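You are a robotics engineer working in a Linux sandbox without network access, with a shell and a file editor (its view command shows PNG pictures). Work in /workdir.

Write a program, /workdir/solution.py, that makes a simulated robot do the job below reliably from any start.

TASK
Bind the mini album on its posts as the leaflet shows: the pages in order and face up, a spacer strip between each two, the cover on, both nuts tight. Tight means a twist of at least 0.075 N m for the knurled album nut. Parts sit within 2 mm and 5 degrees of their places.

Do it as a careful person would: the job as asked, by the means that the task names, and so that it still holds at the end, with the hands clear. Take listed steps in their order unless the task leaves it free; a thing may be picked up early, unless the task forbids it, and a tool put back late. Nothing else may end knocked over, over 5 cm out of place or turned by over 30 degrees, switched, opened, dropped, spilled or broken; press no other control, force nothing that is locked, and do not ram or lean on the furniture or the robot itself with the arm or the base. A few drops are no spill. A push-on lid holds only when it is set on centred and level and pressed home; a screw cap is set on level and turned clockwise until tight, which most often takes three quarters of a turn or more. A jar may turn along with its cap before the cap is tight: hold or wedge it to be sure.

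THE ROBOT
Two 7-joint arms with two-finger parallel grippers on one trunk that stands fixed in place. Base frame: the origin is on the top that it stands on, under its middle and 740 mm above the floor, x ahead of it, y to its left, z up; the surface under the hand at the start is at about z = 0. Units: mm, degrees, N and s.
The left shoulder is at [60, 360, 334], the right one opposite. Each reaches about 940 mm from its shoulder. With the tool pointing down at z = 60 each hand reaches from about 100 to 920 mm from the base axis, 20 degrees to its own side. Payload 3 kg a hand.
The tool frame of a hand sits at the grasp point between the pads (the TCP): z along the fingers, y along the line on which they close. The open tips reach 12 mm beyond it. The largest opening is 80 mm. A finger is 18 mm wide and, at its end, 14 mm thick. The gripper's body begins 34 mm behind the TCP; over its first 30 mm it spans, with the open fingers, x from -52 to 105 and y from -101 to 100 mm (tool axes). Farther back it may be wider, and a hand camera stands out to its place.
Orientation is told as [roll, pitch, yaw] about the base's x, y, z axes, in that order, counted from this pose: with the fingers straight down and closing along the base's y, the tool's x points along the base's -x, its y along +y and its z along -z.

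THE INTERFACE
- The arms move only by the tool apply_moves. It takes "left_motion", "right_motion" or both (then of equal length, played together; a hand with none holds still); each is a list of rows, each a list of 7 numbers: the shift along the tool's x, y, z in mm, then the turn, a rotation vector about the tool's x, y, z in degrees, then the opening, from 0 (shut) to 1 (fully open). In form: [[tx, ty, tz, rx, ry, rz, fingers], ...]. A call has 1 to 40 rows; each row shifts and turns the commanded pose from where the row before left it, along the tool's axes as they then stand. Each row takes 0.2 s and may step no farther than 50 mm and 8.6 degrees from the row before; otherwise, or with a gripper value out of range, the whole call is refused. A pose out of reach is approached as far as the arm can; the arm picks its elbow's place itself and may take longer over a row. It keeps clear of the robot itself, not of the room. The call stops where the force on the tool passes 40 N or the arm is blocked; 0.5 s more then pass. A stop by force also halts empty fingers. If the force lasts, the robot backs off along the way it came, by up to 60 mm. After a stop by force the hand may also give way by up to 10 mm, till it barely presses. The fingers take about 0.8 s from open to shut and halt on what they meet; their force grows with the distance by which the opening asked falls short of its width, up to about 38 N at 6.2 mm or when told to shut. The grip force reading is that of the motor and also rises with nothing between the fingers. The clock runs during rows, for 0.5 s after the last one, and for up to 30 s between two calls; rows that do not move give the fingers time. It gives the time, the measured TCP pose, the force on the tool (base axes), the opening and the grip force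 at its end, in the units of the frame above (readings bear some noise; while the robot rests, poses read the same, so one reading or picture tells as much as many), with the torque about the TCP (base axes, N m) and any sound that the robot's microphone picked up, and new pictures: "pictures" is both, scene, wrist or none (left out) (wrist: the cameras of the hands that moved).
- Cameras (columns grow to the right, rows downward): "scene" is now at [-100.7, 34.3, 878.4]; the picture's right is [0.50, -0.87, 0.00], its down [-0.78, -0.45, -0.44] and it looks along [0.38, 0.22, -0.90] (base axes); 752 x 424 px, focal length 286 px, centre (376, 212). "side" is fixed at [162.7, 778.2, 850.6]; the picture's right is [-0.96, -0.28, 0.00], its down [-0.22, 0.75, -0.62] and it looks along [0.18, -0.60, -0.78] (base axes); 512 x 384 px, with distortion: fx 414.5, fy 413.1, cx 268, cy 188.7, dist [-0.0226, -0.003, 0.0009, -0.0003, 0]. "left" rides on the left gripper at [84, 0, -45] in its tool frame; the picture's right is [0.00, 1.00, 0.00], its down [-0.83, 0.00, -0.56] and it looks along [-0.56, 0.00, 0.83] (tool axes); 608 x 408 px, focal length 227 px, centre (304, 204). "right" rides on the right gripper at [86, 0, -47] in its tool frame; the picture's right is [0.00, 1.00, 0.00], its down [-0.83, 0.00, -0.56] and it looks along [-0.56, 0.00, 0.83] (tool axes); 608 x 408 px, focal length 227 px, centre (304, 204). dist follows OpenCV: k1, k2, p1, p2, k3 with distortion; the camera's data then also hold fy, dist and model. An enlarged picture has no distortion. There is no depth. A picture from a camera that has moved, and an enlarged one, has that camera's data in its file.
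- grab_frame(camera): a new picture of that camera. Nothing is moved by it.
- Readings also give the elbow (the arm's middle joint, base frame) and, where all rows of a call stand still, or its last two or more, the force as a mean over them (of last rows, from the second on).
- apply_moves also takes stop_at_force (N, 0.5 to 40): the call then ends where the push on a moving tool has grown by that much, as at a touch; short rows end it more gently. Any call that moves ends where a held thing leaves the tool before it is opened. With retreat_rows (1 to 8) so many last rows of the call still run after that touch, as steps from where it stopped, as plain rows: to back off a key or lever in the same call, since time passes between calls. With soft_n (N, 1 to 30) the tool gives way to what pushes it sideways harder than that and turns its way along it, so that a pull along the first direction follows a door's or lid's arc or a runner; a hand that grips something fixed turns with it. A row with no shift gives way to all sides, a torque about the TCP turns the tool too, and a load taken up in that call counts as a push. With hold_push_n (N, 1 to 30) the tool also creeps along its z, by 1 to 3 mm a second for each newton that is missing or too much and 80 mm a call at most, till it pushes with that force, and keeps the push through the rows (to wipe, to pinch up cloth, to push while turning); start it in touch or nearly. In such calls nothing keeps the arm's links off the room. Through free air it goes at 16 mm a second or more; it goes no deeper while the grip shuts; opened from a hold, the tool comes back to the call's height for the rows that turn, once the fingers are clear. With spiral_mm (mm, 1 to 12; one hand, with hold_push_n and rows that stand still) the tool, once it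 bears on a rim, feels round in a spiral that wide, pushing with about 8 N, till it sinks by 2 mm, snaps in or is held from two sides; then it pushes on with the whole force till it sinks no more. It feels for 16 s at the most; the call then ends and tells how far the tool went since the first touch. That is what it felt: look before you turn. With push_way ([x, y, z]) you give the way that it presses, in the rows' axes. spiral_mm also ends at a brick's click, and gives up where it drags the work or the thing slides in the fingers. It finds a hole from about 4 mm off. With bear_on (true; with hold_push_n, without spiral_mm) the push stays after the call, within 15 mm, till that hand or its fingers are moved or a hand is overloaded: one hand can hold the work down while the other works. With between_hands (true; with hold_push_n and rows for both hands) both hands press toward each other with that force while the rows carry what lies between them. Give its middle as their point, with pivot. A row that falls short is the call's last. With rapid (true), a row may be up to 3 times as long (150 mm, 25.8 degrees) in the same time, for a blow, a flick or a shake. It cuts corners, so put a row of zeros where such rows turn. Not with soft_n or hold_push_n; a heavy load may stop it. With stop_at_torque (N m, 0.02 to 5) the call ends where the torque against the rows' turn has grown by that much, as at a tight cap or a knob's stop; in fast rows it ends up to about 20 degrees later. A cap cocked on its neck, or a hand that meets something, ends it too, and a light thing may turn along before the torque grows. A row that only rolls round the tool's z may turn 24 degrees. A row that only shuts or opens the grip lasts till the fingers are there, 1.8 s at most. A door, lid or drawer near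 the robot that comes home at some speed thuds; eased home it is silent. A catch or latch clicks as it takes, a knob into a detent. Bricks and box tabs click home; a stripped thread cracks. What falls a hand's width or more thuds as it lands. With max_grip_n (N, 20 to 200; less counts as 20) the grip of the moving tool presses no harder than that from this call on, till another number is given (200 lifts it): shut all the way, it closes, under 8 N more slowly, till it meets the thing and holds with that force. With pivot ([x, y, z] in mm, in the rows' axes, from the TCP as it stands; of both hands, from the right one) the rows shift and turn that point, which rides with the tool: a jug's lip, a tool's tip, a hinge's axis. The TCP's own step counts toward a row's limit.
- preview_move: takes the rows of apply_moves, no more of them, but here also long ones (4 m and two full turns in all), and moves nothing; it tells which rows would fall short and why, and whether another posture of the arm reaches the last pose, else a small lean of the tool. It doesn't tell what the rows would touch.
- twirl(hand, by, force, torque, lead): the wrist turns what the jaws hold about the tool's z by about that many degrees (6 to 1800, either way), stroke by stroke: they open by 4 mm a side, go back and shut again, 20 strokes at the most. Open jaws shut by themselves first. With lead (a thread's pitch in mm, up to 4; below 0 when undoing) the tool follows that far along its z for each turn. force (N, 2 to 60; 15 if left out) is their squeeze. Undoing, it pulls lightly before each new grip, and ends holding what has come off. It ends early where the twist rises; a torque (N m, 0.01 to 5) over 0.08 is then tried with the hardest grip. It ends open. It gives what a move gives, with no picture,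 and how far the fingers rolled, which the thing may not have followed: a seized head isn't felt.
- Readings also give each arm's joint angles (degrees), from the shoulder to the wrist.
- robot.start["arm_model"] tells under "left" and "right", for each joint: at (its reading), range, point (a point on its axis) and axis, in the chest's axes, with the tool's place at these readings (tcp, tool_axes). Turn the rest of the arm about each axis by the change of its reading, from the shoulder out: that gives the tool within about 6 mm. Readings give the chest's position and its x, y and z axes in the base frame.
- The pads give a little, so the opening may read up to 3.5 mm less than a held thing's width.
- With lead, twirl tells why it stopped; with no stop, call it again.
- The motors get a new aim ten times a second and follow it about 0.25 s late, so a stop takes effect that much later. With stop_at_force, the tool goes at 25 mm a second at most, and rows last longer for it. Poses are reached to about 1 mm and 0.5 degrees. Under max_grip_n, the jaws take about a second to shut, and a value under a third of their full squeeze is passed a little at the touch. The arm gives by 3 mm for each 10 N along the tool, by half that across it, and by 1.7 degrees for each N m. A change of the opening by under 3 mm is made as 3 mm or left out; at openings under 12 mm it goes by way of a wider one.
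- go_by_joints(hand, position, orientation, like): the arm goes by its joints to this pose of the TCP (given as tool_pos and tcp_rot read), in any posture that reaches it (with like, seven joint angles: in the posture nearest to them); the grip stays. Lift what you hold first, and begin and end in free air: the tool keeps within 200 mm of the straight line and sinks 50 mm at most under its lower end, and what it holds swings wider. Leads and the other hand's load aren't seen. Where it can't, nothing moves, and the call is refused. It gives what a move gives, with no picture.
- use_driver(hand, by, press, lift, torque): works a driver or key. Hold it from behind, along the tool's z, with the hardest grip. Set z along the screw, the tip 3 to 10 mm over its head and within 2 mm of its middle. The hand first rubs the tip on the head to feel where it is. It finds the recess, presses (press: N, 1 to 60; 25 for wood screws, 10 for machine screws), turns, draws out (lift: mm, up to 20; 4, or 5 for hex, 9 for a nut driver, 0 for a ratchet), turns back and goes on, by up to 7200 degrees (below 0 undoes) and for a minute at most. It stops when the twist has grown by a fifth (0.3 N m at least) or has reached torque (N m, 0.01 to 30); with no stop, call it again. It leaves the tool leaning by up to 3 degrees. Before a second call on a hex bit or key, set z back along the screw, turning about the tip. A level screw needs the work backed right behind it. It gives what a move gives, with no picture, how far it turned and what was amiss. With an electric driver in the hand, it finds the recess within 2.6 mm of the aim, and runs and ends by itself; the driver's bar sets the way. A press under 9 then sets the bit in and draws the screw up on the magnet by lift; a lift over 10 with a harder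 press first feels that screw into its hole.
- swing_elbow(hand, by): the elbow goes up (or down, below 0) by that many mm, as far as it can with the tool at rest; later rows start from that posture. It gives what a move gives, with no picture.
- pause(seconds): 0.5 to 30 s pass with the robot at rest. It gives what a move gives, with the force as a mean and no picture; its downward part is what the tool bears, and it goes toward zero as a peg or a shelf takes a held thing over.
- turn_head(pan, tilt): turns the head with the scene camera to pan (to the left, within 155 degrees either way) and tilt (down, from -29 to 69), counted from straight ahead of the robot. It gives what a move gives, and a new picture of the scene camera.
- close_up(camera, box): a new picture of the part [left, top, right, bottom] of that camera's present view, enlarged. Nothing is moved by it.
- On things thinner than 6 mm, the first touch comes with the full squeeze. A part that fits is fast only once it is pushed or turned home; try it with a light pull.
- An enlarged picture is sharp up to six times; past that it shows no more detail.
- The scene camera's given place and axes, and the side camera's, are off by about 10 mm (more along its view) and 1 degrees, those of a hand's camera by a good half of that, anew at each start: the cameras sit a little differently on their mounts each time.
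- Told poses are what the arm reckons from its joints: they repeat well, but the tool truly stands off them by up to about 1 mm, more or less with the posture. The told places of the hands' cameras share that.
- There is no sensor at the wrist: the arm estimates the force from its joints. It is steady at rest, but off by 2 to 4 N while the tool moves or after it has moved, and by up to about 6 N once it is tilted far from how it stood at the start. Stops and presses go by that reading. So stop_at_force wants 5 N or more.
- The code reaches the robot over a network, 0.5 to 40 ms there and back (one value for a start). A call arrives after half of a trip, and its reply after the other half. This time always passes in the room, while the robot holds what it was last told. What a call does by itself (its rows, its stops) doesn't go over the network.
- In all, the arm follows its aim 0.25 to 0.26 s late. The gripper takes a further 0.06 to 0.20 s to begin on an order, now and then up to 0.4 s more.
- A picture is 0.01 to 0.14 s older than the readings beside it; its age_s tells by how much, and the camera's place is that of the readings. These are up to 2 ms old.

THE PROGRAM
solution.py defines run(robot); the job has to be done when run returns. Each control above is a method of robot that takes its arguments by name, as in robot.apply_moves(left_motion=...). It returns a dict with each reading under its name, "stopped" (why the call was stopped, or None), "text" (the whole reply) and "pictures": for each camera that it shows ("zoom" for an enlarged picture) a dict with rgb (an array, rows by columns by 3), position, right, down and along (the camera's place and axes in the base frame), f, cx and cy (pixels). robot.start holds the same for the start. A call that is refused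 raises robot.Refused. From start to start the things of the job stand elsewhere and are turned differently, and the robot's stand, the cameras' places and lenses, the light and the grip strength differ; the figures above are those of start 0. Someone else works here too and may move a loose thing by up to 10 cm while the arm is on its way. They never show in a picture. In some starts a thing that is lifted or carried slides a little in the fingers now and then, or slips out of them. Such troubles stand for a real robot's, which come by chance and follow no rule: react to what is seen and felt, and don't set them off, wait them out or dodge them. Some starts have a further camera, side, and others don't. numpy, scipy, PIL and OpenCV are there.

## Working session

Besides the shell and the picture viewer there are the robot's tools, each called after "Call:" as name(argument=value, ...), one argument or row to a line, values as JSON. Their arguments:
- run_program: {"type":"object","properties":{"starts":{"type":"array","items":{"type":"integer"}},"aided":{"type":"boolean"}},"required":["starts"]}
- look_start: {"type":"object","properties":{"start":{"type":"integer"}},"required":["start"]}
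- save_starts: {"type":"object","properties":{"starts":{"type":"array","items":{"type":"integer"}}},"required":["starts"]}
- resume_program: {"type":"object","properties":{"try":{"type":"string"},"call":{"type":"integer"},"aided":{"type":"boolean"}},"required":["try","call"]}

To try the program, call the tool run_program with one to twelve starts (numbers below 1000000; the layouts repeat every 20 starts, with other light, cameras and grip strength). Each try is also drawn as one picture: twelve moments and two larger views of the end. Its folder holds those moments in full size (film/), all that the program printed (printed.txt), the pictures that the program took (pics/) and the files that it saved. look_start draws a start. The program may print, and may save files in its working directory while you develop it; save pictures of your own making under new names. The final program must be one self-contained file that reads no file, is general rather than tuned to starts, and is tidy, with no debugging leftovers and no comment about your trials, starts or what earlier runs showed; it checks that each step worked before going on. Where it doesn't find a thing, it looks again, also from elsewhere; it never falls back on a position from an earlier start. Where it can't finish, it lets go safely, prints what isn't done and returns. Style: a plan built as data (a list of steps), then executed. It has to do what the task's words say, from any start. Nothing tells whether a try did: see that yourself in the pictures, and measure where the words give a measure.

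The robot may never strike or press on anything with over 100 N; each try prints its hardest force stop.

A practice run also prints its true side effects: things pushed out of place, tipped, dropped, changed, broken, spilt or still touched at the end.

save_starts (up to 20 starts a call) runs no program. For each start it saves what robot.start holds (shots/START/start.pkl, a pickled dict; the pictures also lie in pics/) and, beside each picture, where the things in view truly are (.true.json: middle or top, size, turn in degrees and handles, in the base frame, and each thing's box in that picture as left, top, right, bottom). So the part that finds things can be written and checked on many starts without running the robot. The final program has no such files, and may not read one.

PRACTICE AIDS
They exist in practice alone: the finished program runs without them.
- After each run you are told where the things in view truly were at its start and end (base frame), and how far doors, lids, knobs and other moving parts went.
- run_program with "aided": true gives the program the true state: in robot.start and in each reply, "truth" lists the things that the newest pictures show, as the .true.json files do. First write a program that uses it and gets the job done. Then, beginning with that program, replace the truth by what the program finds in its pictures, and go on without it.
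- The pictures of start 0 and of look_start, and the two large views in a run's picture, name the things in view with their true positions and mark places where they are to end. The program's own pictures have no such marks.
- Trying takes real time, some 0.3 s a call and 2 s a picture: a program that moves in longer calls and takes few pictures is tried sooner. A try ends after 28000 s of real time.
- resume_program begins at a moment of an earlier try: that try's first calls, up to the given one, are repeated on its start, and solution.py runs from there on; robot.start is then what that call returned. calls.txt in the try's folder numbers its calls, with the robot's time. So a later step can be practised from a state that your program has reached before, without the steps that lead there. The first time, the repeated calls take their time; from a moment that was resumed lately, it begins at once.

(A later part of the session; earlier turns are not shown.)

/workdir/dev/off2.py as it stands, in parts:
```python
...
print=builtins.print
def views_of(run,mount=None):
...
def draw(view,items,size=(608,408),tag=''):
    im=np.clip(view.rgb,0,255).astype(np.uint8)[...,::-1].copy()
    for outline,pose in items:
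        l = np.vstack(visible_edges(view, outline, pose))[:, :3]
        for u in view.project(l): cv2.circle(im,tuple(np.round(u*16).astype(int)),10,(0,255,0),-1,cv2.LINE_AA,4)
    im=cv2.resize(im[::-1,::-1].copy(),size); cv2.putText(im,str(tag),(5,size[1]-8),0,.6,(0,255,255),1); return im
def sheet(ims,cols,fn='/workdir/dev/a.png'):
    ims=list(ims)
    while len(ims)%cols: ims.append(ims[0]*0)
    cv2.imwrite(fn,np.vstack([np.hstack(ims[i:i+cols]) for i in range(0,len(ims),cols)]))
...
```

Call:
run_program(
  starts=[120,121,122,123,125,126,127,128,137,139],
  aided=true,
)

```text
start 120: the program ran to its end; ended at 758 s after 584 calls; force stops 0; side effects: none; picture: runs/021_start120/film.png
truly, at the start (base frame, mm): blue album page middle [340.0, -20.0, 18.0], turned -90.0 degrees; spacer strip middle [335.0, 465.0, 16.0], turned 0.0 degrees; pink album page middle [255.0, 360.0, 18.0], turned -90.0 degrees; spacer strip middle [335.0, -125.0, 16.0], turned 0.0 degrees; green album page middle [425.0, 360.0, 18.0], turned -90.0 degrees; spacer strip middle [335.0, 515.0, 16.0], turned 0.0 degrees; yellow album page middle [255.0, -20.0, 18.0], turned -90.0 degrees; spacer strip middle [335.0, -175.0, 16.0], turned 0.0 degrees; purple album page middle [340.0, 360.0, 16.0], turned -90.0 degrees; rose-print album cover middle [425.0, -20.0, 16.0], turned -90.0 degrees; knurled album nut middle [380.0, 210.0, 12.0], turned -90.0 degrees; knurled album nut middle [380.0, 130.0, 12.0], turned -90.0 degrees; mini album leaflet middle [613.0, 295.0, 133.0], turned -89.0 degrees; grey craft board middle [350.0, 170.0, 7.0], turned -90.0 degrees; keepsake lid middle [590.0, -450.0, 19.0], turned -90.0 degrees; album back with posts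 middle [280.0, 170.0, 30.0], turned -90.0 degrees
truly, at the end (base frame, mm): blue album page middle [280.0, 171.0, 15.0], turned -90.0 degrees; spacer strip middle [335.0, 465.0, 16.0], turned 0.0 degrees; pink album page middle [280.0, 170.0, 22.0], turned -90.0 degrees; spacer strip middle [299.0, 171.0, 16.0], turned 90.0 degrees; green album page middle [241.0, 210.0, 20.0], turned -91.0 degrees; spacer strip middle [299.0, 170.0, 23.0], turned 90.0 degrees; yellow album page middle [255.0, -20.0, 18.0], turned -90.0 degrees; spacer strip middle [288.0, 169.0, 30.0], turned 90.0 degrees; purple album page middle [340.0, 360.0, 16.0], turned -90.0 degrees; rose-print album cover middle [425.0, -20.0, 16.0], turned -90.0 degrees; knurled album nut middle [380.0, 210.0, 12.0], turned -90.0 degrees; knurled album nut middle [380.0, 130.0, 12.0], turned -90.0 degrees; keepsake box middle [345.0, -450.0, 24.0], turned -90.0 degrees; napkin middle [549.0, 785.0, 25.0], its own corners [[579.0, 877.0, 2.0], [527.0, 819.0, 10.0], [568.0, 668.0, 0.0], [619.0, 694.0, 48.0]], 18% lying open; keepsake lid middle [590.0, -450.0, 19.0], turned -90.0 degrees
The leaflet's order: blue, pink, green, yellow, purple
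  INJECT drop spacer back 10 stack 10.0
  Trying again: the spacer slipped out of the fingers
  Trying again: the spacer has moved
  Trying again: the fingers did not get hold of the spacer
  Trying again: the spacer is not where it was
  INJECT drop green back 39 stack 14.0
  Trying again: the green slipped out of the fingers
  Trying again: the green lies out of reach
  Trying again: the green lies out of reach
  Trying again: the green lies out of reach
  Trying again: the green lies out of reach
  Trying again: the green lies out of reach
  Trying again: the green lies out of reach
  Trying again: the green lies out of reach
  Trying again: the green lies out of reach
  Trying again: the green lies out of reach
Stopped: it went wrong too often
Not done: put on page 3; put on spacer 3; put on page 4; put on spacer 4; put on page 5; put on the cover; screw the first nut tight; screw the second nut tight; make sure the first nut is still tight; clear the hands

start 121: the program ran to its end; ended at 948 s after 771 calls; force stops 0; side effects: none; picture: runs/021_start121/film.png
truly, at the start (base frame, mm): blue album page middle [340.0, -20.0, 18.0], turned -90.0 degrees; spacer strip middle [335.0, 465.0, 16.0], turned 0.0 degrees; pink album page middle [255.0, 360.0, 18.0], turned -90.0 degrees; spacer strip middle [335.0, -125.0, 16.0], turned 0.0 degrees; green album page middle [425.0, 360.0, 18.0], turned -90.0 degrees; spacer strip middle [335.0, 515.0, 16.0], turned 0.0 degrees; yellow album page middle [255.0, -20.0, 18.0], turned -90.0 degrees; spacer strip middle [335.0, -175.0, 16.0], turned 0.0 degrees; purple album page middle [340.0, 360.0, 16.0], turned -90.0 degrees; rose-print album cover middle [425.0, -20.0, 16.0], turned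 -90.0 degrees; knurled album nut middle [380.0, 210.0, 12.0], turned -90.0 degrees; knurled album nut middle [365.0, 141.0, 12.0], turned 16.0 degrees; mini album leaflet middle [608.0, 152.0, 133.0], turned -90.0 degrees; keepsake lid middle [590.0, -450.0, 19.0], turned -90.0 degrees; grey craft board middle [350.0, 170.0, 7.0], turned -90.0 degrees; album back with posts middle [280.0, 170.0, 30.0], turned -90.0 degrees
truly, at the end (base frame, mm): blue album page middle [280.0, 171.0, 15.0], turned -90.0 degrees; spacer strip middle [299.0, 171.0, 30.0], turned 90.0 degrees; pink album page middle [281.0, 171.0, 22.0], turned -90.0 degrees; spacer strip middle [299.0, 171.0, 23.0], turned 90.0 degrees; green album page middle [281.0, 171.0, 29.0], turned -90.0 degrees; spacer strip middle [288.0, 171.0, 41.0], turned 90.0 degrees; yellow album page middle [281.0, 171.0, 36.0], turned -90.0 degrees; spacer strip middle [299.0, 171.0, 16.0], turned 90.0 degrees; purple album page middle [340.0, 360.0, 16.0], turned -90.0 degrees; rose-print album cover middle [425.0, -20.0, 16.0], turned -90.0 degrees; knurled album nut middle [380.0, 210.0, 12.0], turned -90.0 degrees; knurled album nut middle [365.0, 141.0, 12.0], turned 16.0 degrees; keepsake box middle [345.0, -450.0, 24.0], turned -90.0 degrees; napkin middle [549.0, 785.0, 25.0], its own corners [[580.0, 877.0, 2.0], [527.0, 819.0, 10.0], [568.0, 668.0, 0.0], [619.0, 694.0, 48.0]], 18% lying open; keepsake lid middle [590.0, -450.0, 19.0], turned -90.0 degrees
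The leaflet's order: blue, pink, green, yellow, purple
  INJECT drop spacer back 1 stack 10.0
  Trying again: the spacer slipped out of the fingers
  INJECT drop green back 67 stack 14.0
  Trying again: the green slipped out of the fingers
  INJECT drop spacer back 83 stack 17.0
  Trying again: the spacer slipped out of the fingers
  Trying again: the spacer has moved
  INJECT drop spacer back 9 stack 24.0
  Trying again: the spacer slipped out of the fingers
Stopped: no loose spacer was found
Not done: put on spacer 4; put on page 5; put on the cover; screw the first nut tight; screw the second nut tight; make sure the first nut is still tight; clear the hands

start 122: the program ran to its end; ended at 1061 s after 987 calls; force stops 0; side effects: none; picture: runs/021_start122/film.png
truly, at the start (base frame, mm): blue album page middle [340.0, -20.0, 18.0], turned -90.0 degrees; spacer strip middle [335.0, 465.0, 16.0], turned 0.0 degrees; pink album page middle [255.0, 360.0, 18.0], turned -90.0 degrees; spacer strip middle [335.0, -125.0, 16.0], turned 0.0 degrees; green album page middle [425.0, 360.0, 18.0], turned -90.0 degrees; spacer strip middle [335.0, 515.0, 16.0], turned 0.0 degrees; yellow album page middle [255.0, -20.0, 18.0], turned -90.0 degrees; spacer strip middle [335.0, -175.0, 16.0], turned 0.0 degrees; purple album page middle [340.0, 360.0, 16.0], turned -90.0 degrees; rose-print album cover middle [425.0, -20.0, 16.0], turned -90.0 degrees; knurled album nut middle [396.0, 220.0, 12.0], turned 76.0 degrees; knurled album nut middle [380.0, 130.0, 12.0], turned -90.0 degrees; mini album leaflet middle [619.0, 200.0, 133.0], turned -91.0 degrees; grey craft board middle [350.0, 170.0, 7.0], turned -90.0 degrees; keepsake lid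 middle [590.0, -450.0, 19.0], turned -90.0 degrees; keepsake box middle [345.0, -450.0, 24.0], turned -90.0 degrees
truly, at the end (base frame, mm): blue album page middle [280.0, 171.0, 15.0], turned -90.0 degrees; spacer strip middle [298.0, 171.0, 30.0], turned 90.0 degrees; pink album page middle [280.0, 171.0, 22.0], turned -90.0 degrees; spacer strip middle [298.0, 171.0, 16.0], turned 90.0 degrees; green album page middle [279.0, 171.0, 29.0], turned -90.0 degrees; spacer strip middle [298.0, 171.0, 23.0], turned 90.0 degrees; yellow album page middle [279.0, 170.0, 36.0], turned -90.0 degrees; spacer strip middle [298.0, 170.0, 37.0], turned 90.0 degrees; purple album page middle [279.0, 171.0, 41.0], turned -90.0 degrees; rose-print album cover middle [279.0, 171.0, 44.0], turned -90.0 degrees; knurled album nut middle [340.0, 168.0, 12.0], turned 164.0 degrees; knurled album nut middle [298.0, 131.0, 57.0], turned -64.0 degrees; keepsake box middle [345.0, -450.0, 24.0], turned -90.0 degrees; napkin middle [549.0, 785.0, 25.0], its own corners [[580.0, 877.0, 2.0], [527.0, 819.0, 10.0], [568.0, 668.0, 0.0], [619.0, 694.0, 48.0]], 18% lying open; keepsake lid middle [590.0, -450.0, 19.0], turned -90.0 degrees
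The leaflet's order: blue, pink, green, yellow, purple
  INJECT drop blue back 27 stack 0
  Trying again: the blue slipped out of the fingers
  INJECT drop spacer back 107 stack 3.0
  Trying again: the spacer slipped out of the fingers
  INJECT drop spacer back 106 stack 10.0
  Trying again: the spacer slipped out of the fingers
  INJECT drop nut back 50 stack 35.0
  Trying again: the nut slipped out of the fingers
  INJECT move nut -10 -85 [288.0 85.4 25.6] h89.7 t0.1
  Trying again: the nut is not where it was
  INJECT drop nut back 41 stack 35.0
  Trying again: the nut slipped out of the fingers
  Trying again: the nut lies out of reach
  Trying again: the nut lies out of reach
  Trying again: the nut lies out of reach
  Trying again: the nut lies out of reach
  Trying again: the nut lies out of reach
  Trying again: the nut lies out of reach
  Trying again: the nut lies out of reach
  Trying again: the nut lies out of reach
Stopped: it went wrong too often
Not done: screw the second nut tight; make sure the first nut is still tight; clear the hands

start 123: the program ran to its end; ended at 1266 s after 1096 calls; force stops 0; side effects: none; picture: runs/021_start123/film.png
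truly, at the start (base frame, mm): blue album page middle [340.0, -20.0, 18.0], turned -90.0 degrees; spacer strip middle [335.0, 465.0, 16.0], turned 0.0 degrees; pink album page middle [255.0, 360.0, 18.0], turned -90.0 degrees; spacer strip middle [335.0, -125.0, 16.0], turned 0.0 degrees; green album page middle [425.0, 360.0, 18.0], turned -90.0 degrees; spacer strip middle [335.0, 515.0, 16.0], turned 0.0 degrees; yellow album page middle [255.0, -20.0, 18.0], turned -90.0 degrees; spacer strip middle [335.0, -175.0, 16.0], turned 0.0 degrees; purple album page middle [340.0, 360.0, 16.0], turned -90.0 degrees; rose-print album cover middle [425.0, -20.0, 16.0], turned -90.0 degrees; knurled album nut middle [369.0, 220.0, 12.0], turned -79.0 degrees; knurled album nut middle [380.0, 130.0, 12.0], turned -90.0 degrees; mini album leaflet middle [609.0, 228.0, 133.0], turned -90.0 degrees; grey craft board middle [350.0, 170.0, 7.0], turned -90.0 degrees; album back with posts middle [280.0, 170.0, 30.0], turned -90.0 degrees; keepsake lid middle [590.0, -450.0, 19.0], turned -90.0 degrees
truly, at the end (base frame, mm): blue album page middle [280.0, 171.0, 15.0], turned -90.0 degrees; spacer strip middle [299.0, 171.0, 30.0], turned 90.0 degrees; pink album page middle [280.0, 171.0, 22.0], turned -90.0 degrees; spacer strip middle [299.0, 171.0, 37.0], turned 90.0 degrees; green album page middle [280.0, 171.0, 29.0], turned -90.0 degrees; spacer strip middle [299.0, 171.0, 23.0], turned 90.0 degrees; yellow album page middle [280.0, 171.0, 36.0], turned -90.0 degrees; spacer strip middle [298.0, 171.0, 16.0], turned 90.0 degrees; purple album page middle [280.0, 171.0, 41.0], turned -90.0 degrees; rose-print album cover middle [280.0, 171.0, 44.0], turned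 -90.0 degrees; knurled album nut middle [298.0, 130.0, 57.0], turned -113.0 degrees; knurled album nut middle [346.0, 132.0, 12.0], turned -52.0 degrees; keepsake box middle [345.0, -450.0, 24.0], turned -90.0 degrees; napkin middle [549.0, 785.0, 25.0], its own corners [[579.0, 877.0, 2.0], [527.0, 819.0, 10.0], [568.0, 668.0, 0.0], [619.0, 694.0, 48.0]], 18% lying open; keepsake lid middle [590.0, -450.0, 19.0], turned -90.0 degrees
The leaflet's order: blue, pink, green, yellow, purple
  INJECT drop spacer back 50 stack 3.0
  Trying again: the spacer slipped out of the fingers
  INJECT drop green back 10 stack 14.0
  Trying again: the green slipped out of the fingers
  INJECT drop nut back 15 stack 35.0
  Trying again: the nut slipped out of the fingers
  Trying again: the nut has moved
  Trying again: the nut slipped out of the fingers
  Trying again: the nut is not where it was
  Trying again: the nut is not where it was
  Trying again: the nut is not where it was
  Trying again: the nut has moved
  Trying again: the nut has moved
  Trying again: the nut is not where it was
  Trying again: the nut has moved
  Trying again: the nut has moved
  Trying again: the nut is not where it was
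  Trying again: the nut is not where it was
Stopped: it went wrong too often
Not done: screw the second nut tight; make sure the first nut is still tight; clear the hands

start 125: the program ran to its end; ended at 775 s after 699 calls; force stops 0; side effects: none; picture: runs/021_start125/film.png
truly, at the start (base frame, mm): blue album page middle [340.0, -20.0, 18.0], turned -90.0 degrees; spacer strip middle [335.0, 465.0, 16.0], turned 0.0 degrees; pink album page middle [255.0, 360.0, 18.0], turned -90.0 degrees; spacer strip middle [335.0, -125.0, 16.0], turned 0.0 degrees; green album page middle [425.0, 360.0, 18.0], turned -90.0 degrees; spacer strip middle [335.0, 515.0, 16.0], turned 0.0 degrees; yellow album page middle [255.0, -20.0, 18.0], turned -90.0 degrees; spacer strip middle [335.0, -175.0, 16.0], turned 0.0 degrees; purple album page middle [340.0, 360.0, 16.0], turned -90.0 degrees; rose-print album cover middle [425.0, -20.0, 16.0], turned -90.0 degrees; knurled album nut middle [380.0, 210.0, 12.0], turned -90.0 degrees; knurled album nut middle [377.0, 111.0, 12.0], turned 14.0 degrees; mini album leaflet middle [618.0, 133.0, 133.0], turned -91.0 degrees; keepsake lid middle [590.0, -450.0, 19.0], turned -90.0 degrees; grey craft board middle [350.0, 170.0, 7.0], turned -90.0 degrees; album back with posts middle [280.0, 170.0, 30.0], turned -90.0 degrees
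truly, at the end (base frame, mm): blue album page middle [280.0, 171.0, 15.0], turned -90.0 degrees; spacer strip middle [298.0, 170.0, 33.0], turned 90.0 degrees; pink album page middle [280.0, 171.0, 22.0], turned -90.0 degrees; spacer strip middle [299.0, 171.0, 16.0], turned 90.0 degrees; green album page middle [279.0, 171.0, 29.0], turned -90.0 degrees; spacer strip middle [284.0, 97.0, 32.0], turned 94.0 degrees; yellow album page middle [258.0, -25.0, 18.0], turned -95.0 degrees; spacer strip middle [298.0, 170.0, 23.0], turned 90.0 degrees; purple album page middle [340.0, 360.0, 16.0], turned -90.0 degrees; rose-print album cover middle [425.0, -20.0, 16.0], turned -90.0 degrees; knurled album nut middle [380.0, 210.0, 12.0], turned -90.0 degrees; knurled album nut middle [377.0, 111.0, 12.0], turned 14.0 degrees; keepsake box middle [345.0, -450.0, 24.0], turned -90.0 degrees; napkin middle [549.0, 785.0, 25.0], its own corners [[580.0, 877.0, 2.0], [527.0, 819.0, 10.0], [568.0, 668.0, 0.0], [619.0, 694.0, 48.0]], 18% lying open; keepsake lid middle [590.0, -450.0, 19.0], turned -90.0 degrees
The leaflet's order: blue, pink, green, yellow, purple
  INJECT drop blue back 68 stack 0
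  Trying again: the blue slipped out of the fingers
  INJECT drop spacer back 53 stack 3.0
  Trying again: the spacer slipped out of the fingers
  INJECT drop pink back 76 stack 7.0
  Trying again: the pink slipped out of the fingers
  Trying again: the pink slipped out of the fingers
  INJECT drop spacer back 69 stack 17.0
  Trying again: the spacer slipped out of the fingers
  Trying again: the spacer is not where it was
Stopped: the spacer does not lie flat on the stack
Not done: put on spacer 3; put on page 4; put on spacer 4; put on page 5; put on the cover; screw the first nut tight; screw the second nut tight; make sure the first nut is still tight; clear the hands

start 126: the program ran to its end; ended at 1314 s after 1188 calls; force stops 0; side effects: none; picture: runs/021_start126/film.png
truly, at the start (base frame, mm): blue album page middle [290.0, 80.0, 18.0], turned -90.0 degrees; spacer strip middle [285.0, 565.0, 16.0], turned 0.0 degrees; pink album page middle [205.0, 460.0, 18.0], turned -90.0 degrees; spacer strip middle [285.0, -25.0, 16.0], turned 0.0 degrees; green album page middle [375.0, 460.0, 18.0], turned -90.0 degrees; spacer strip middle [285.0, 615.0, 16.0], turned 0.0 degrees; yellow album page middle [205.0, 80.0, 18.0], turned -90.0 degrees; spacer strip middle [285.0, -75.0, 16.0], turned 0.0 degrees; purple album page middle [290.0, 460.0, 16.0], turned -90.0 degrees; rose-print album cover middle [375.0, 80.0, 16.0], turned -90.0 degrees; knurled album nut middle [330.0, 310.0, 12.0], turned -90.0 degrees; knurled album nut middle [330.0, 230.0, 12.0], turned -90.0 degrees; mini album leaflet middle [564.0, 252.0, 133.0], turned -92.0 degrees; grey craft board middle [300.0, 270.0, 7.0], turned -90.0 degrees; album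 back with posts middle [230.0, 270.0, 30.0], turned -90.0 degrees; keepsake lid middle [540.0, -350.0, 19.0], turned -90.0 degrees
truly, at the end (base frame, mm): blue album page middle [230.0, 271.0, 15.0], turned -90.0 degrees; spacer strip middle [248.0, 271.0, 30.0], turned 90.0 degrees; pink album page middle [229.0, 271.0, 22.0], turned -91.0 degrees; spacer strip middle [248.0, 270.0, 23.0], turned 89.0 degrees; green album page middle [229.0, 271.0, 29.0], turned -90.0 degrees; spacer strip middle [248.0, 271.0, 37.0], turned 90.0 degrees; yellow album page middle [229.0, 270.0, 36.0], turned -90.0 degrees; spacer strip middle [247.0, 270.0, 16.0], turned 90.0 degrees; purple album page middle [229.0, 271.0, 41.0], turned -91.0 degrees; rose-print album cover middle [229.0, 271.0, 44.0], turned -90.0 degrees; knurled album nut middle [248.0, 231.0, 57.0], turned 61.0 degrees; knurled album nut middle [266.0, 244.0, 12.0], turned -27.0 degrees; keepsake box middle [295.0, -350.0, 24.0], turned -90.0 degrees; napkin middle [499.0, 885.0, 25.0], its own corners [[529.0, 977.0, 2.0], [477.0, 919.0, 10.0], [518.0, 768.0, 0.0], [569.0, 794.0, 48.0]], 18% lying open
The leaflet's order: blue, pink, green, yellow, purple
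  INJECT drop nut back 34 stack 35.0
  Trying again: the nut slipped out of the fingers
  Trying again: no good grip was found
  INJECT drop nut back 66 stack 35.0
  Trying again: the nut slipped out of the fingers
  Trying again: the nut lies out of reach
  Trying again: the nut lies out of reach
  Trying again: the nut lies out of reach
  Trying again: the nut lies out of reach
  Trying again: the nut lies out of reach
  Trying again: the nut lies out of reach
  Trying again: the nut lies out of reach
  Trying again: the nut lies out of reach
Stopped: it went wrong too often
Not done: screw the second nut tight; make sure the first nut is still tight; clear the hands

start 127: the program ran to its end; ended at 1557 s after 1378 calls; force stops 5, the hardest at 60 N; side effects: rose napkin was pushed out of place; picture: runs/021_start127/film.png
truly, at the start (base frame, mm): blue album page middle [340.0, -20.0, 18.0], turned -90.0 degrees; spacer strip middle [335.0, 465.0, 16.0], turned 0.0 degrees; pink album page middle [255.0, 360.0, 18.0], turned -90.0 degrees; spacer strip middle [335.0, -125.0, 16.0], turned 0.0 degrees; green album page middle [425.0, 360.0, 18.0], turned -90.0 degrees; spacer strip middle [335.0, 515.0, 16.0], turned 0.0 degrees; yellow album page middle [255.0, -20.0, 18.0], turned -90.0 degrees; spacer strip middle [335.0, -175.0, 16.0], turned 0.0 degrees; purple album page middle [340.0, 360.0, 16.0], turned -90.0 degrees; rose-print album cover middle [425.0, -20.0, 16.0], turned -90.0 degrees; knurled album nut middle [380.0, 210.0, 12.0], turned -90.0 degrees; knurled album nut middle [379.0, 140.0, 12.0], turned -105.0 degrees; mini album leaflet middle [613.0, 170.0, 133.0], turned -90.0 degrees; keepsake lid middle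 [590.0, -450.0, 19.0], turned -90.0 degrees; grey craft board middle [350.0, 170.0, 7.0], turned -90.0 degrees; keepsake box middle [345.0, -450.0, 24.0], turned -90.0 degrees
truly, at the end (base frame, mm): blue album page middle [401.0, 26.0, 21.0], turned -80.0 degrees; spacer strip middle [419.0, 26.0, 36.0], turned 100.0 degrees; pink album page middle [401.0, 24.0, 28.0], turned -80.0 degrees; spacer strip middle [419.0, 29.0, 23.0], turned 100.0 degrees; green album page middle [401.0, 23.0, 35.0], turned -80.0 degrees; spacer strip middle [419.0, 27.0, 30.0], turned 100.0 degrees; yellow album page middle [401.0, 22.0, 42.0], turned -80.0 degrees; spacer strip middle [419.0, 25.0, 44.0], turned 100.0 degrees; purple album page middle [401.0, 20.0, 47.0], turned -80.0 degrees; rose-print album cover middle [401.0, 20.0, 50.0], turned -80.0 degrees; knurled album nut middle [394.0, 362.0, 16.0], turned 91.0 degrees; knurled album nut middle [427.0, -18.0, 56.0], turned -136.0 degrees; keepsake box middle [345.0, -450.0, 24.0], turned -90.0 degrees; grey craft board middle [412.0, 393.0, 7.0], turned -90.0 degrees; napkin middle [555.0, 856.0, 23.0], its own corners [[610.0, 912.0, 0.0], [540.0, 886.0, 11.0], [565.0, 782.0, 0.0], [626.0, 798.0, 29.0]], 17% lying open; keepsake lid middle [590.0, -450.0, 19.0], turned -90.0 degrees
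The leaflet's order: blue, pink, green, yellow, purple
  INJECT drop spacer back 117 stack 3.0
  Trying again: the spacer slipped out of the fingers
  INJECT drop spacer back 21 stack 17.0
  Trying again: the spacer slipped out of the fingers
  INJECT drop yellow back 13 stack 21.0
  Trying again: the yellow slipped out of the fingers
  INJECT drop spacer back 110 stack 24.0
  Trying again: the spacer slipped out of the fingers
  INJECT drop cover back 74 stack 31.0
  Trying again: the cover slipped out of the fingers
  INJECT drop nut back 51 stack 35.0
  Trying again: the nut slipped out of the fingers
  INJECT move nut 24 0 [324.2 172.1 28.0] h-0.2 t0.2
  Trying again: the nut has moved
  INJECT drop nut back 24 stack 35.0
  Trying again: the nut slipped out of the fingers
  Trying again: the nut is not where it was
  Trying again: the nut lies out of reach
  Trying again: the nut is not where it was
  Trying again: the nut has shifted in the fingers
  Trying again: the nut is not where it was
  Trying again: the nut is not where it was
  Trying again: the nut is not where it was
  Trying again: the nut is not where it was
Stopped: it went wrong too often
Not done: screw the second nut tight; make sure the first nut is still tight; clear the hands

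start 128: the program ran to its end; ended at 817 s after 668 calls; force stops 1, the hardest at 40 N; side effects: none; picture: runs/021_start128/film.png
truly, at the start (base frame, mm): blue album page middle [340.0, 80.0, 18.0], turned -90.0 degrees; spacer strip middle [335.0, 565.0, 16.0], turned 0.0 degrees; pink album page middle [255.0, 460.0, 18.0], turned -90.0 degrees; spacer strip middle [335.0, -25.0, 16.0], turned 0.0 degrees; green album page middle [425.0, 460.0, 18.0], turned -90.0 degrees; spacer strip middle [335.0, 615.0, 16.0], turned 0.0 degrees; yellow album page middle [255.0, 80.0, 18.0], turned -90.0 degrees; spacer strip middle [335.0, -75.0, 16.0], turned 0.0 degrees; purple album page middle [340.0, 460.0, 16.0], turned -90.0 degrees; rose-print album cover middle [425.0, 80.0, 16.0], turned -90.0 degrees; knurled album nut middle [367.0, 316.0, 12.0], turned -117.0 degrees; knurled album nut middle [380.0, 230.0, 12.0], turned -90.0 degrees; mini album leaflet middle [612.0, 253.0, 133.0], turned -90.0 degrees; grey craft board middle [350.0, 270.0, 7.0], turned -90.0 degrees; album back with posts middle [280.0, 270.0, 30.0], turned -90.0 degrees; keepsake lid middle [590.0, -350.0, 19.0], turned -90.0 degrees
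truly, at the end (base frame, mm): blue album page middle [279.0, 271.0, 15.0], turned -90.0 degrees; spacer strip middle [297.0, 271.0, 16.0], turned 90.0 degrees; pink album page middle [279.0, 271.0, 22.0], turned -90.0 degrees; spacer strip middle [335.0, -25.0, 16.0], turned 0.0 degrees; green album page middle [279.0, 271.0, 29.0], turned -90.0 degrees; spacer strip middle [297.0, 271.0, 23.0], turned 90.0 degrees; yellow album page middle [232.0, 250.0, 22.0], turned -90.0 degrees; spacer strip middle [298.0, 271.0, 30.0], turned 90.0 degrees; purple album page middle [340.0, 460.0, 16.0], turned -90.0 degrees; rose-print album cover middle [425.0, 80.0, 16.0], turned -90.0 degrees; knurled album nut middle [367.0, 316.0, 12.0], turned -117.0 degrees; knurled album nut middle [380.0, 230.0, 12.0], turned -90.0 degrees; keepsake box middle [345.0, -350.0, 24.0], turned -90.0 degrees; napkin middle [549.0, 885.0, 25.0], its own corners [[579.0, 977.0, 2.0], [527.0, 919.0, 10.0], [568.0, 768.0, 0.0], [619.0, 794.0, 48.0]], 18% lying open
The leaflet's order: blue, pink, green, yellow, purple
  INJECT drop pink back 49 stack 7.0
  Trying again: the pink slipped out of the fingers
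  INJECT drop yellow back 31 stack 21.0
  Trying again: the yellow slipped out of the fingers
  Trying again: the yellow lies out of reach
  Trying again: the yellow lies out of reach
  Trying again: the yellow lies out of reach
  Trying again: the yellow lies out of reach
  Trying again: the yellow lies out of reach
  Trying again: the yellow lies out of reach
  Trying again: the yellow lies out of reach
  Trying again: the yellow lies out of reach
  Trying again: the yellow lies out of reach
Stopped: it went wrong too often
Not done: put on page 4; put on spacer 4; put on page 5; put on the cover; screw the first nut tight; screw the second nut tight; make sure the first nut is still tight; clear the hands

start 137: the program ran to its end; ended at 1587 s after 1371 calls; force stops 2, the hardest at 46 N; side effects: none; picture: runs/021_start137/film.png
truly, at the start (base frame, mm): blue album page middle [290.0, 30.0, 18.0], turned -90.0 degrees; spacer strip middle [285.0, 515.0, 16.0], turned 0.0 degrees; pink album page middle [205.0, 410.0, 18.0], turned -90.0 degrees; spacer strip middle [285.0, -75.0, 16.0], turned 0.0 degrees; green album page middle [375.0, 410.0, 18.0], turned -90.0 degrees; spacer strip middle [285.0, 565.0, 16.0], turned 0.0 degrees; yellow album page middle [205.0, 30.0, 18.0], turned -90.0 degrees; spacer strip middle [285.0, -125.0, 16.0], turned 0.0 degrees; purple album page middle [290.0, 410.0, 16.0], turned -90.0 degrees; rose-print album cover middle [375.0, 30.0, 16.0], turned -90.0 degrees; knurled album nut middle [330.0, 260.0, 12.0], turned -90.0 degrees; knurled album nut middle [312.0, 198.0, 12.0], turned -24.0 degrees; mini album leaflet middle [570.0, 230.0, 133.0], turned -89.0 degrees; keepsake lid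 middle [540.0, -400.0, 19.0], turned -90.0 degrees; grey craft board middle [300.0, 220.0, 7.0], turned -90.0 degrees; keepsake box middle [295.0, -400.0, 24.0], turned -90.0 degrees
truly, at the end (base frame, mm): blue album page middle [230.0, 221.0, 15.0], turned -90.0 degrees; spacer strip middle [248.0, 221.0, 37.0], turned 90.0 degrees; pink album page middle [230.0, 222.0, 22.0], turned -91.0 degrees; spacer strip middle [248.0, 221.0, 30.0], turned 90.0 degrees; green album page middle [230.0, 222.0, 29.0], turned -91.0 degrees; spacer strip middle [248.0, 221.0, 23.0], turned 89.0 degrees; yellow album page middle [229.0, 222.0, 36.0], turned -90.0 degrees; spacer strip middle [249.0, 221.0, 16.0], turned 90.0 degrees; purple album page middle [230.0, 221.0, 41.0], turned -90.0 degrees; rose-print album cover middle [230.0, 222.0, 44.0], turned -90.0 degrees; knurled album nut middle [248.0, 181.0, 57.0], turned -135.0 degrees; knurled album nut middle [274.0, 151.0, 13.0], turned -32.0 degrees; keepsake box middle [295.0, -400.0, 24.0], turned -90.0 degrees; napkin middle [499.0, 835.0, 25.0], its own corners [[530.0, 927.0, 2.0], [477.0, 869.0, 10.0], [518.0, 718.0, 0.0], [569.0, 744.0, 48.0]], 18% lying open; keepsake lid middle [540.0, -400.0, 19.0], turned -90.0 degrees
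The leaflet's order: blue, pink, green, yellow, purple
  Trying again: the place to lay it down is taken
  INJECT drop spacer back 57 stack 10.0
  Trying again: the spacer slipped out of the fingers
  INJECT drop spacer back 12 stack 17.0
  Trying again: the spacer slipped out of the fingers
  INJECT drop spacer back 99 stack 24.0
  Trying again: the spacer slipped out of the fingers
  INJECT drop purple back 8 stack 28.0
  Trying again: the purple slipped out of the fingers
  Trying again: the nut has moved
  INJECT drop nut back 67 stack 35.0
  Trying again: the nut slipped out of the fingers
  INJECT move nut 25 -70 [273.5 150.9 26.8] h-0.2 t0.5
  Trying again: the nut is not where it was
  Trying again: the nut has moved
  Trying again: the nut has moved
  Trying again: the nut has moved
  Trying again: the nut has moved
  Trying again: the nut has moved
  Trying again: the nut has moved
  Trying again: the nut has moved
  Trying again: the nut has moved
  Trying again: the nut has moved
Stopped: it went wrong too often
Not done: screw the second nut tight; make sure the first nut is still tight; clear the hands

start 139: the program ran to its end; ended at 1286 s after 1187 calls; force stops 0; side effects: none; picture: runs/021_start139/film.png
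truly, at the start (base frame, mm): blue album page middle [290.0, -120.0, 18.0], turned -90.0 degrees; spacer strip middle [285.0, 365.0, 16.0], turned 0.0 degrees; pink album page middle [205.0, 260.0, 18.0], turned -90.0 degrees; spacer strip middle [285.0, -225.0, 16.0], turned 0.0 degrees; green album page middle [375.0, 260.0, 18.0], turned -90.0 degrees; spacer strip middle [285.0, 415.0, 16.0], turned 0.0 degrees; yellow album page middle [205.0, -120.0, 18.0], turned -90.0 degrees; spacer strip middle [285.0, -275.0, 16.0], turned 0.0 degrees; purple album page middle [290.0, 260.0, 16.0], turned -90.0 degrees; rose-print album cover middle [375.0, -120.0, 16.0], turned -90.0 degrees; knurled album nut middle [330.0, 110.0, 12.0], turned -90.0 degrees; knurled album nut middle [330.0, 30.0, 12.0], turned -90.0 degrees; mini album leaflet middle [563.0, 53.0, 133.0], turned -90.0 degrees; keepsake lid middle [540.0, -550.0, 19.0], turned -90.0 degrees; grey craft board middle [300.0, 70.0, 7.0], turned -90.0 degrees; keepsake box middle [295.0, -550.0, 24.0], turned -90.0 degrees
truly, at the end (base frame, mm): blue album page middle [231.0, 71.0, 15.0], turned -91.0 degrees; spacer strip middle [249.0, 70.0, 23.0], turned 89.0 degrees; pink album page middle [231.0, 71.0, 22.0], turned -91.0 degrees; spacer strip middle [249.0, 70.0, 16.0], turned 89.0 degrees; green album page middle [231.0, 70.0, 29.0], turned -91.0 degrees; spacer strip middle [249.0, 70.0, 30.0], turned 90.0 degrees; yellow album page middle [231.0, 71.0, 36.0], turned -90.0 degrees; spacer strip middle [249.0, 70.0, 37.0], turned 90.0 degrees; purple album page middle [231.0, 70.0, 41.0], turned -90.0 degrees; rose-print album cover middle [231.0, 70.0, 44.0], turned -90.0 degrees; knurled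 album nut middle [249.0, 30.0, 57.0], turned -55.0 degrees; knurled album nut middle [249.0, 110.0, 57.0], turned 48.0 degrees; keepsake box middle [295.0, -550.0, 24.0], turned -90.0 degrees; napkin middle [499.0, 685.0, 25.0], its own corners [[529.0, 777.0, 2.0], [477.0, 719.0, 10.0], [518.0, 568.0, 0.0], [569.0, 594.0, 48.0]], 18% lying open; keepsake lid middle [540.0, -550.0, 19.0], turned -90.0 degrees
The leaflet's order: blue, pink, green, yellow, purple
  Trying again: the fingers did not get hold of the spacer
  Trying again: the fingers did not get hold of the spacer
  INJECT drop yellow back 79 stack 21.0
  Trying again: the yellow slipped out of the fingers
  INJECT drop nut back 67 stack 35.0
  Trying again: the nut slipped out of the fingers
  INJECT move nut 22 -40 [271.0 28.8 28.3] h0.1 t0.4
  Trying again: the nut is not where it was
  Trying again: the nut lies out of reach
  Trying again: the nut lies out of reach
  Trying again: the nut is not where it was
  Trying again: the nut lies out of reach
  INJECT drop nut back 61 stack 35.0
  Trying again: the nut slipped out of the fingers
The album is bound.
```

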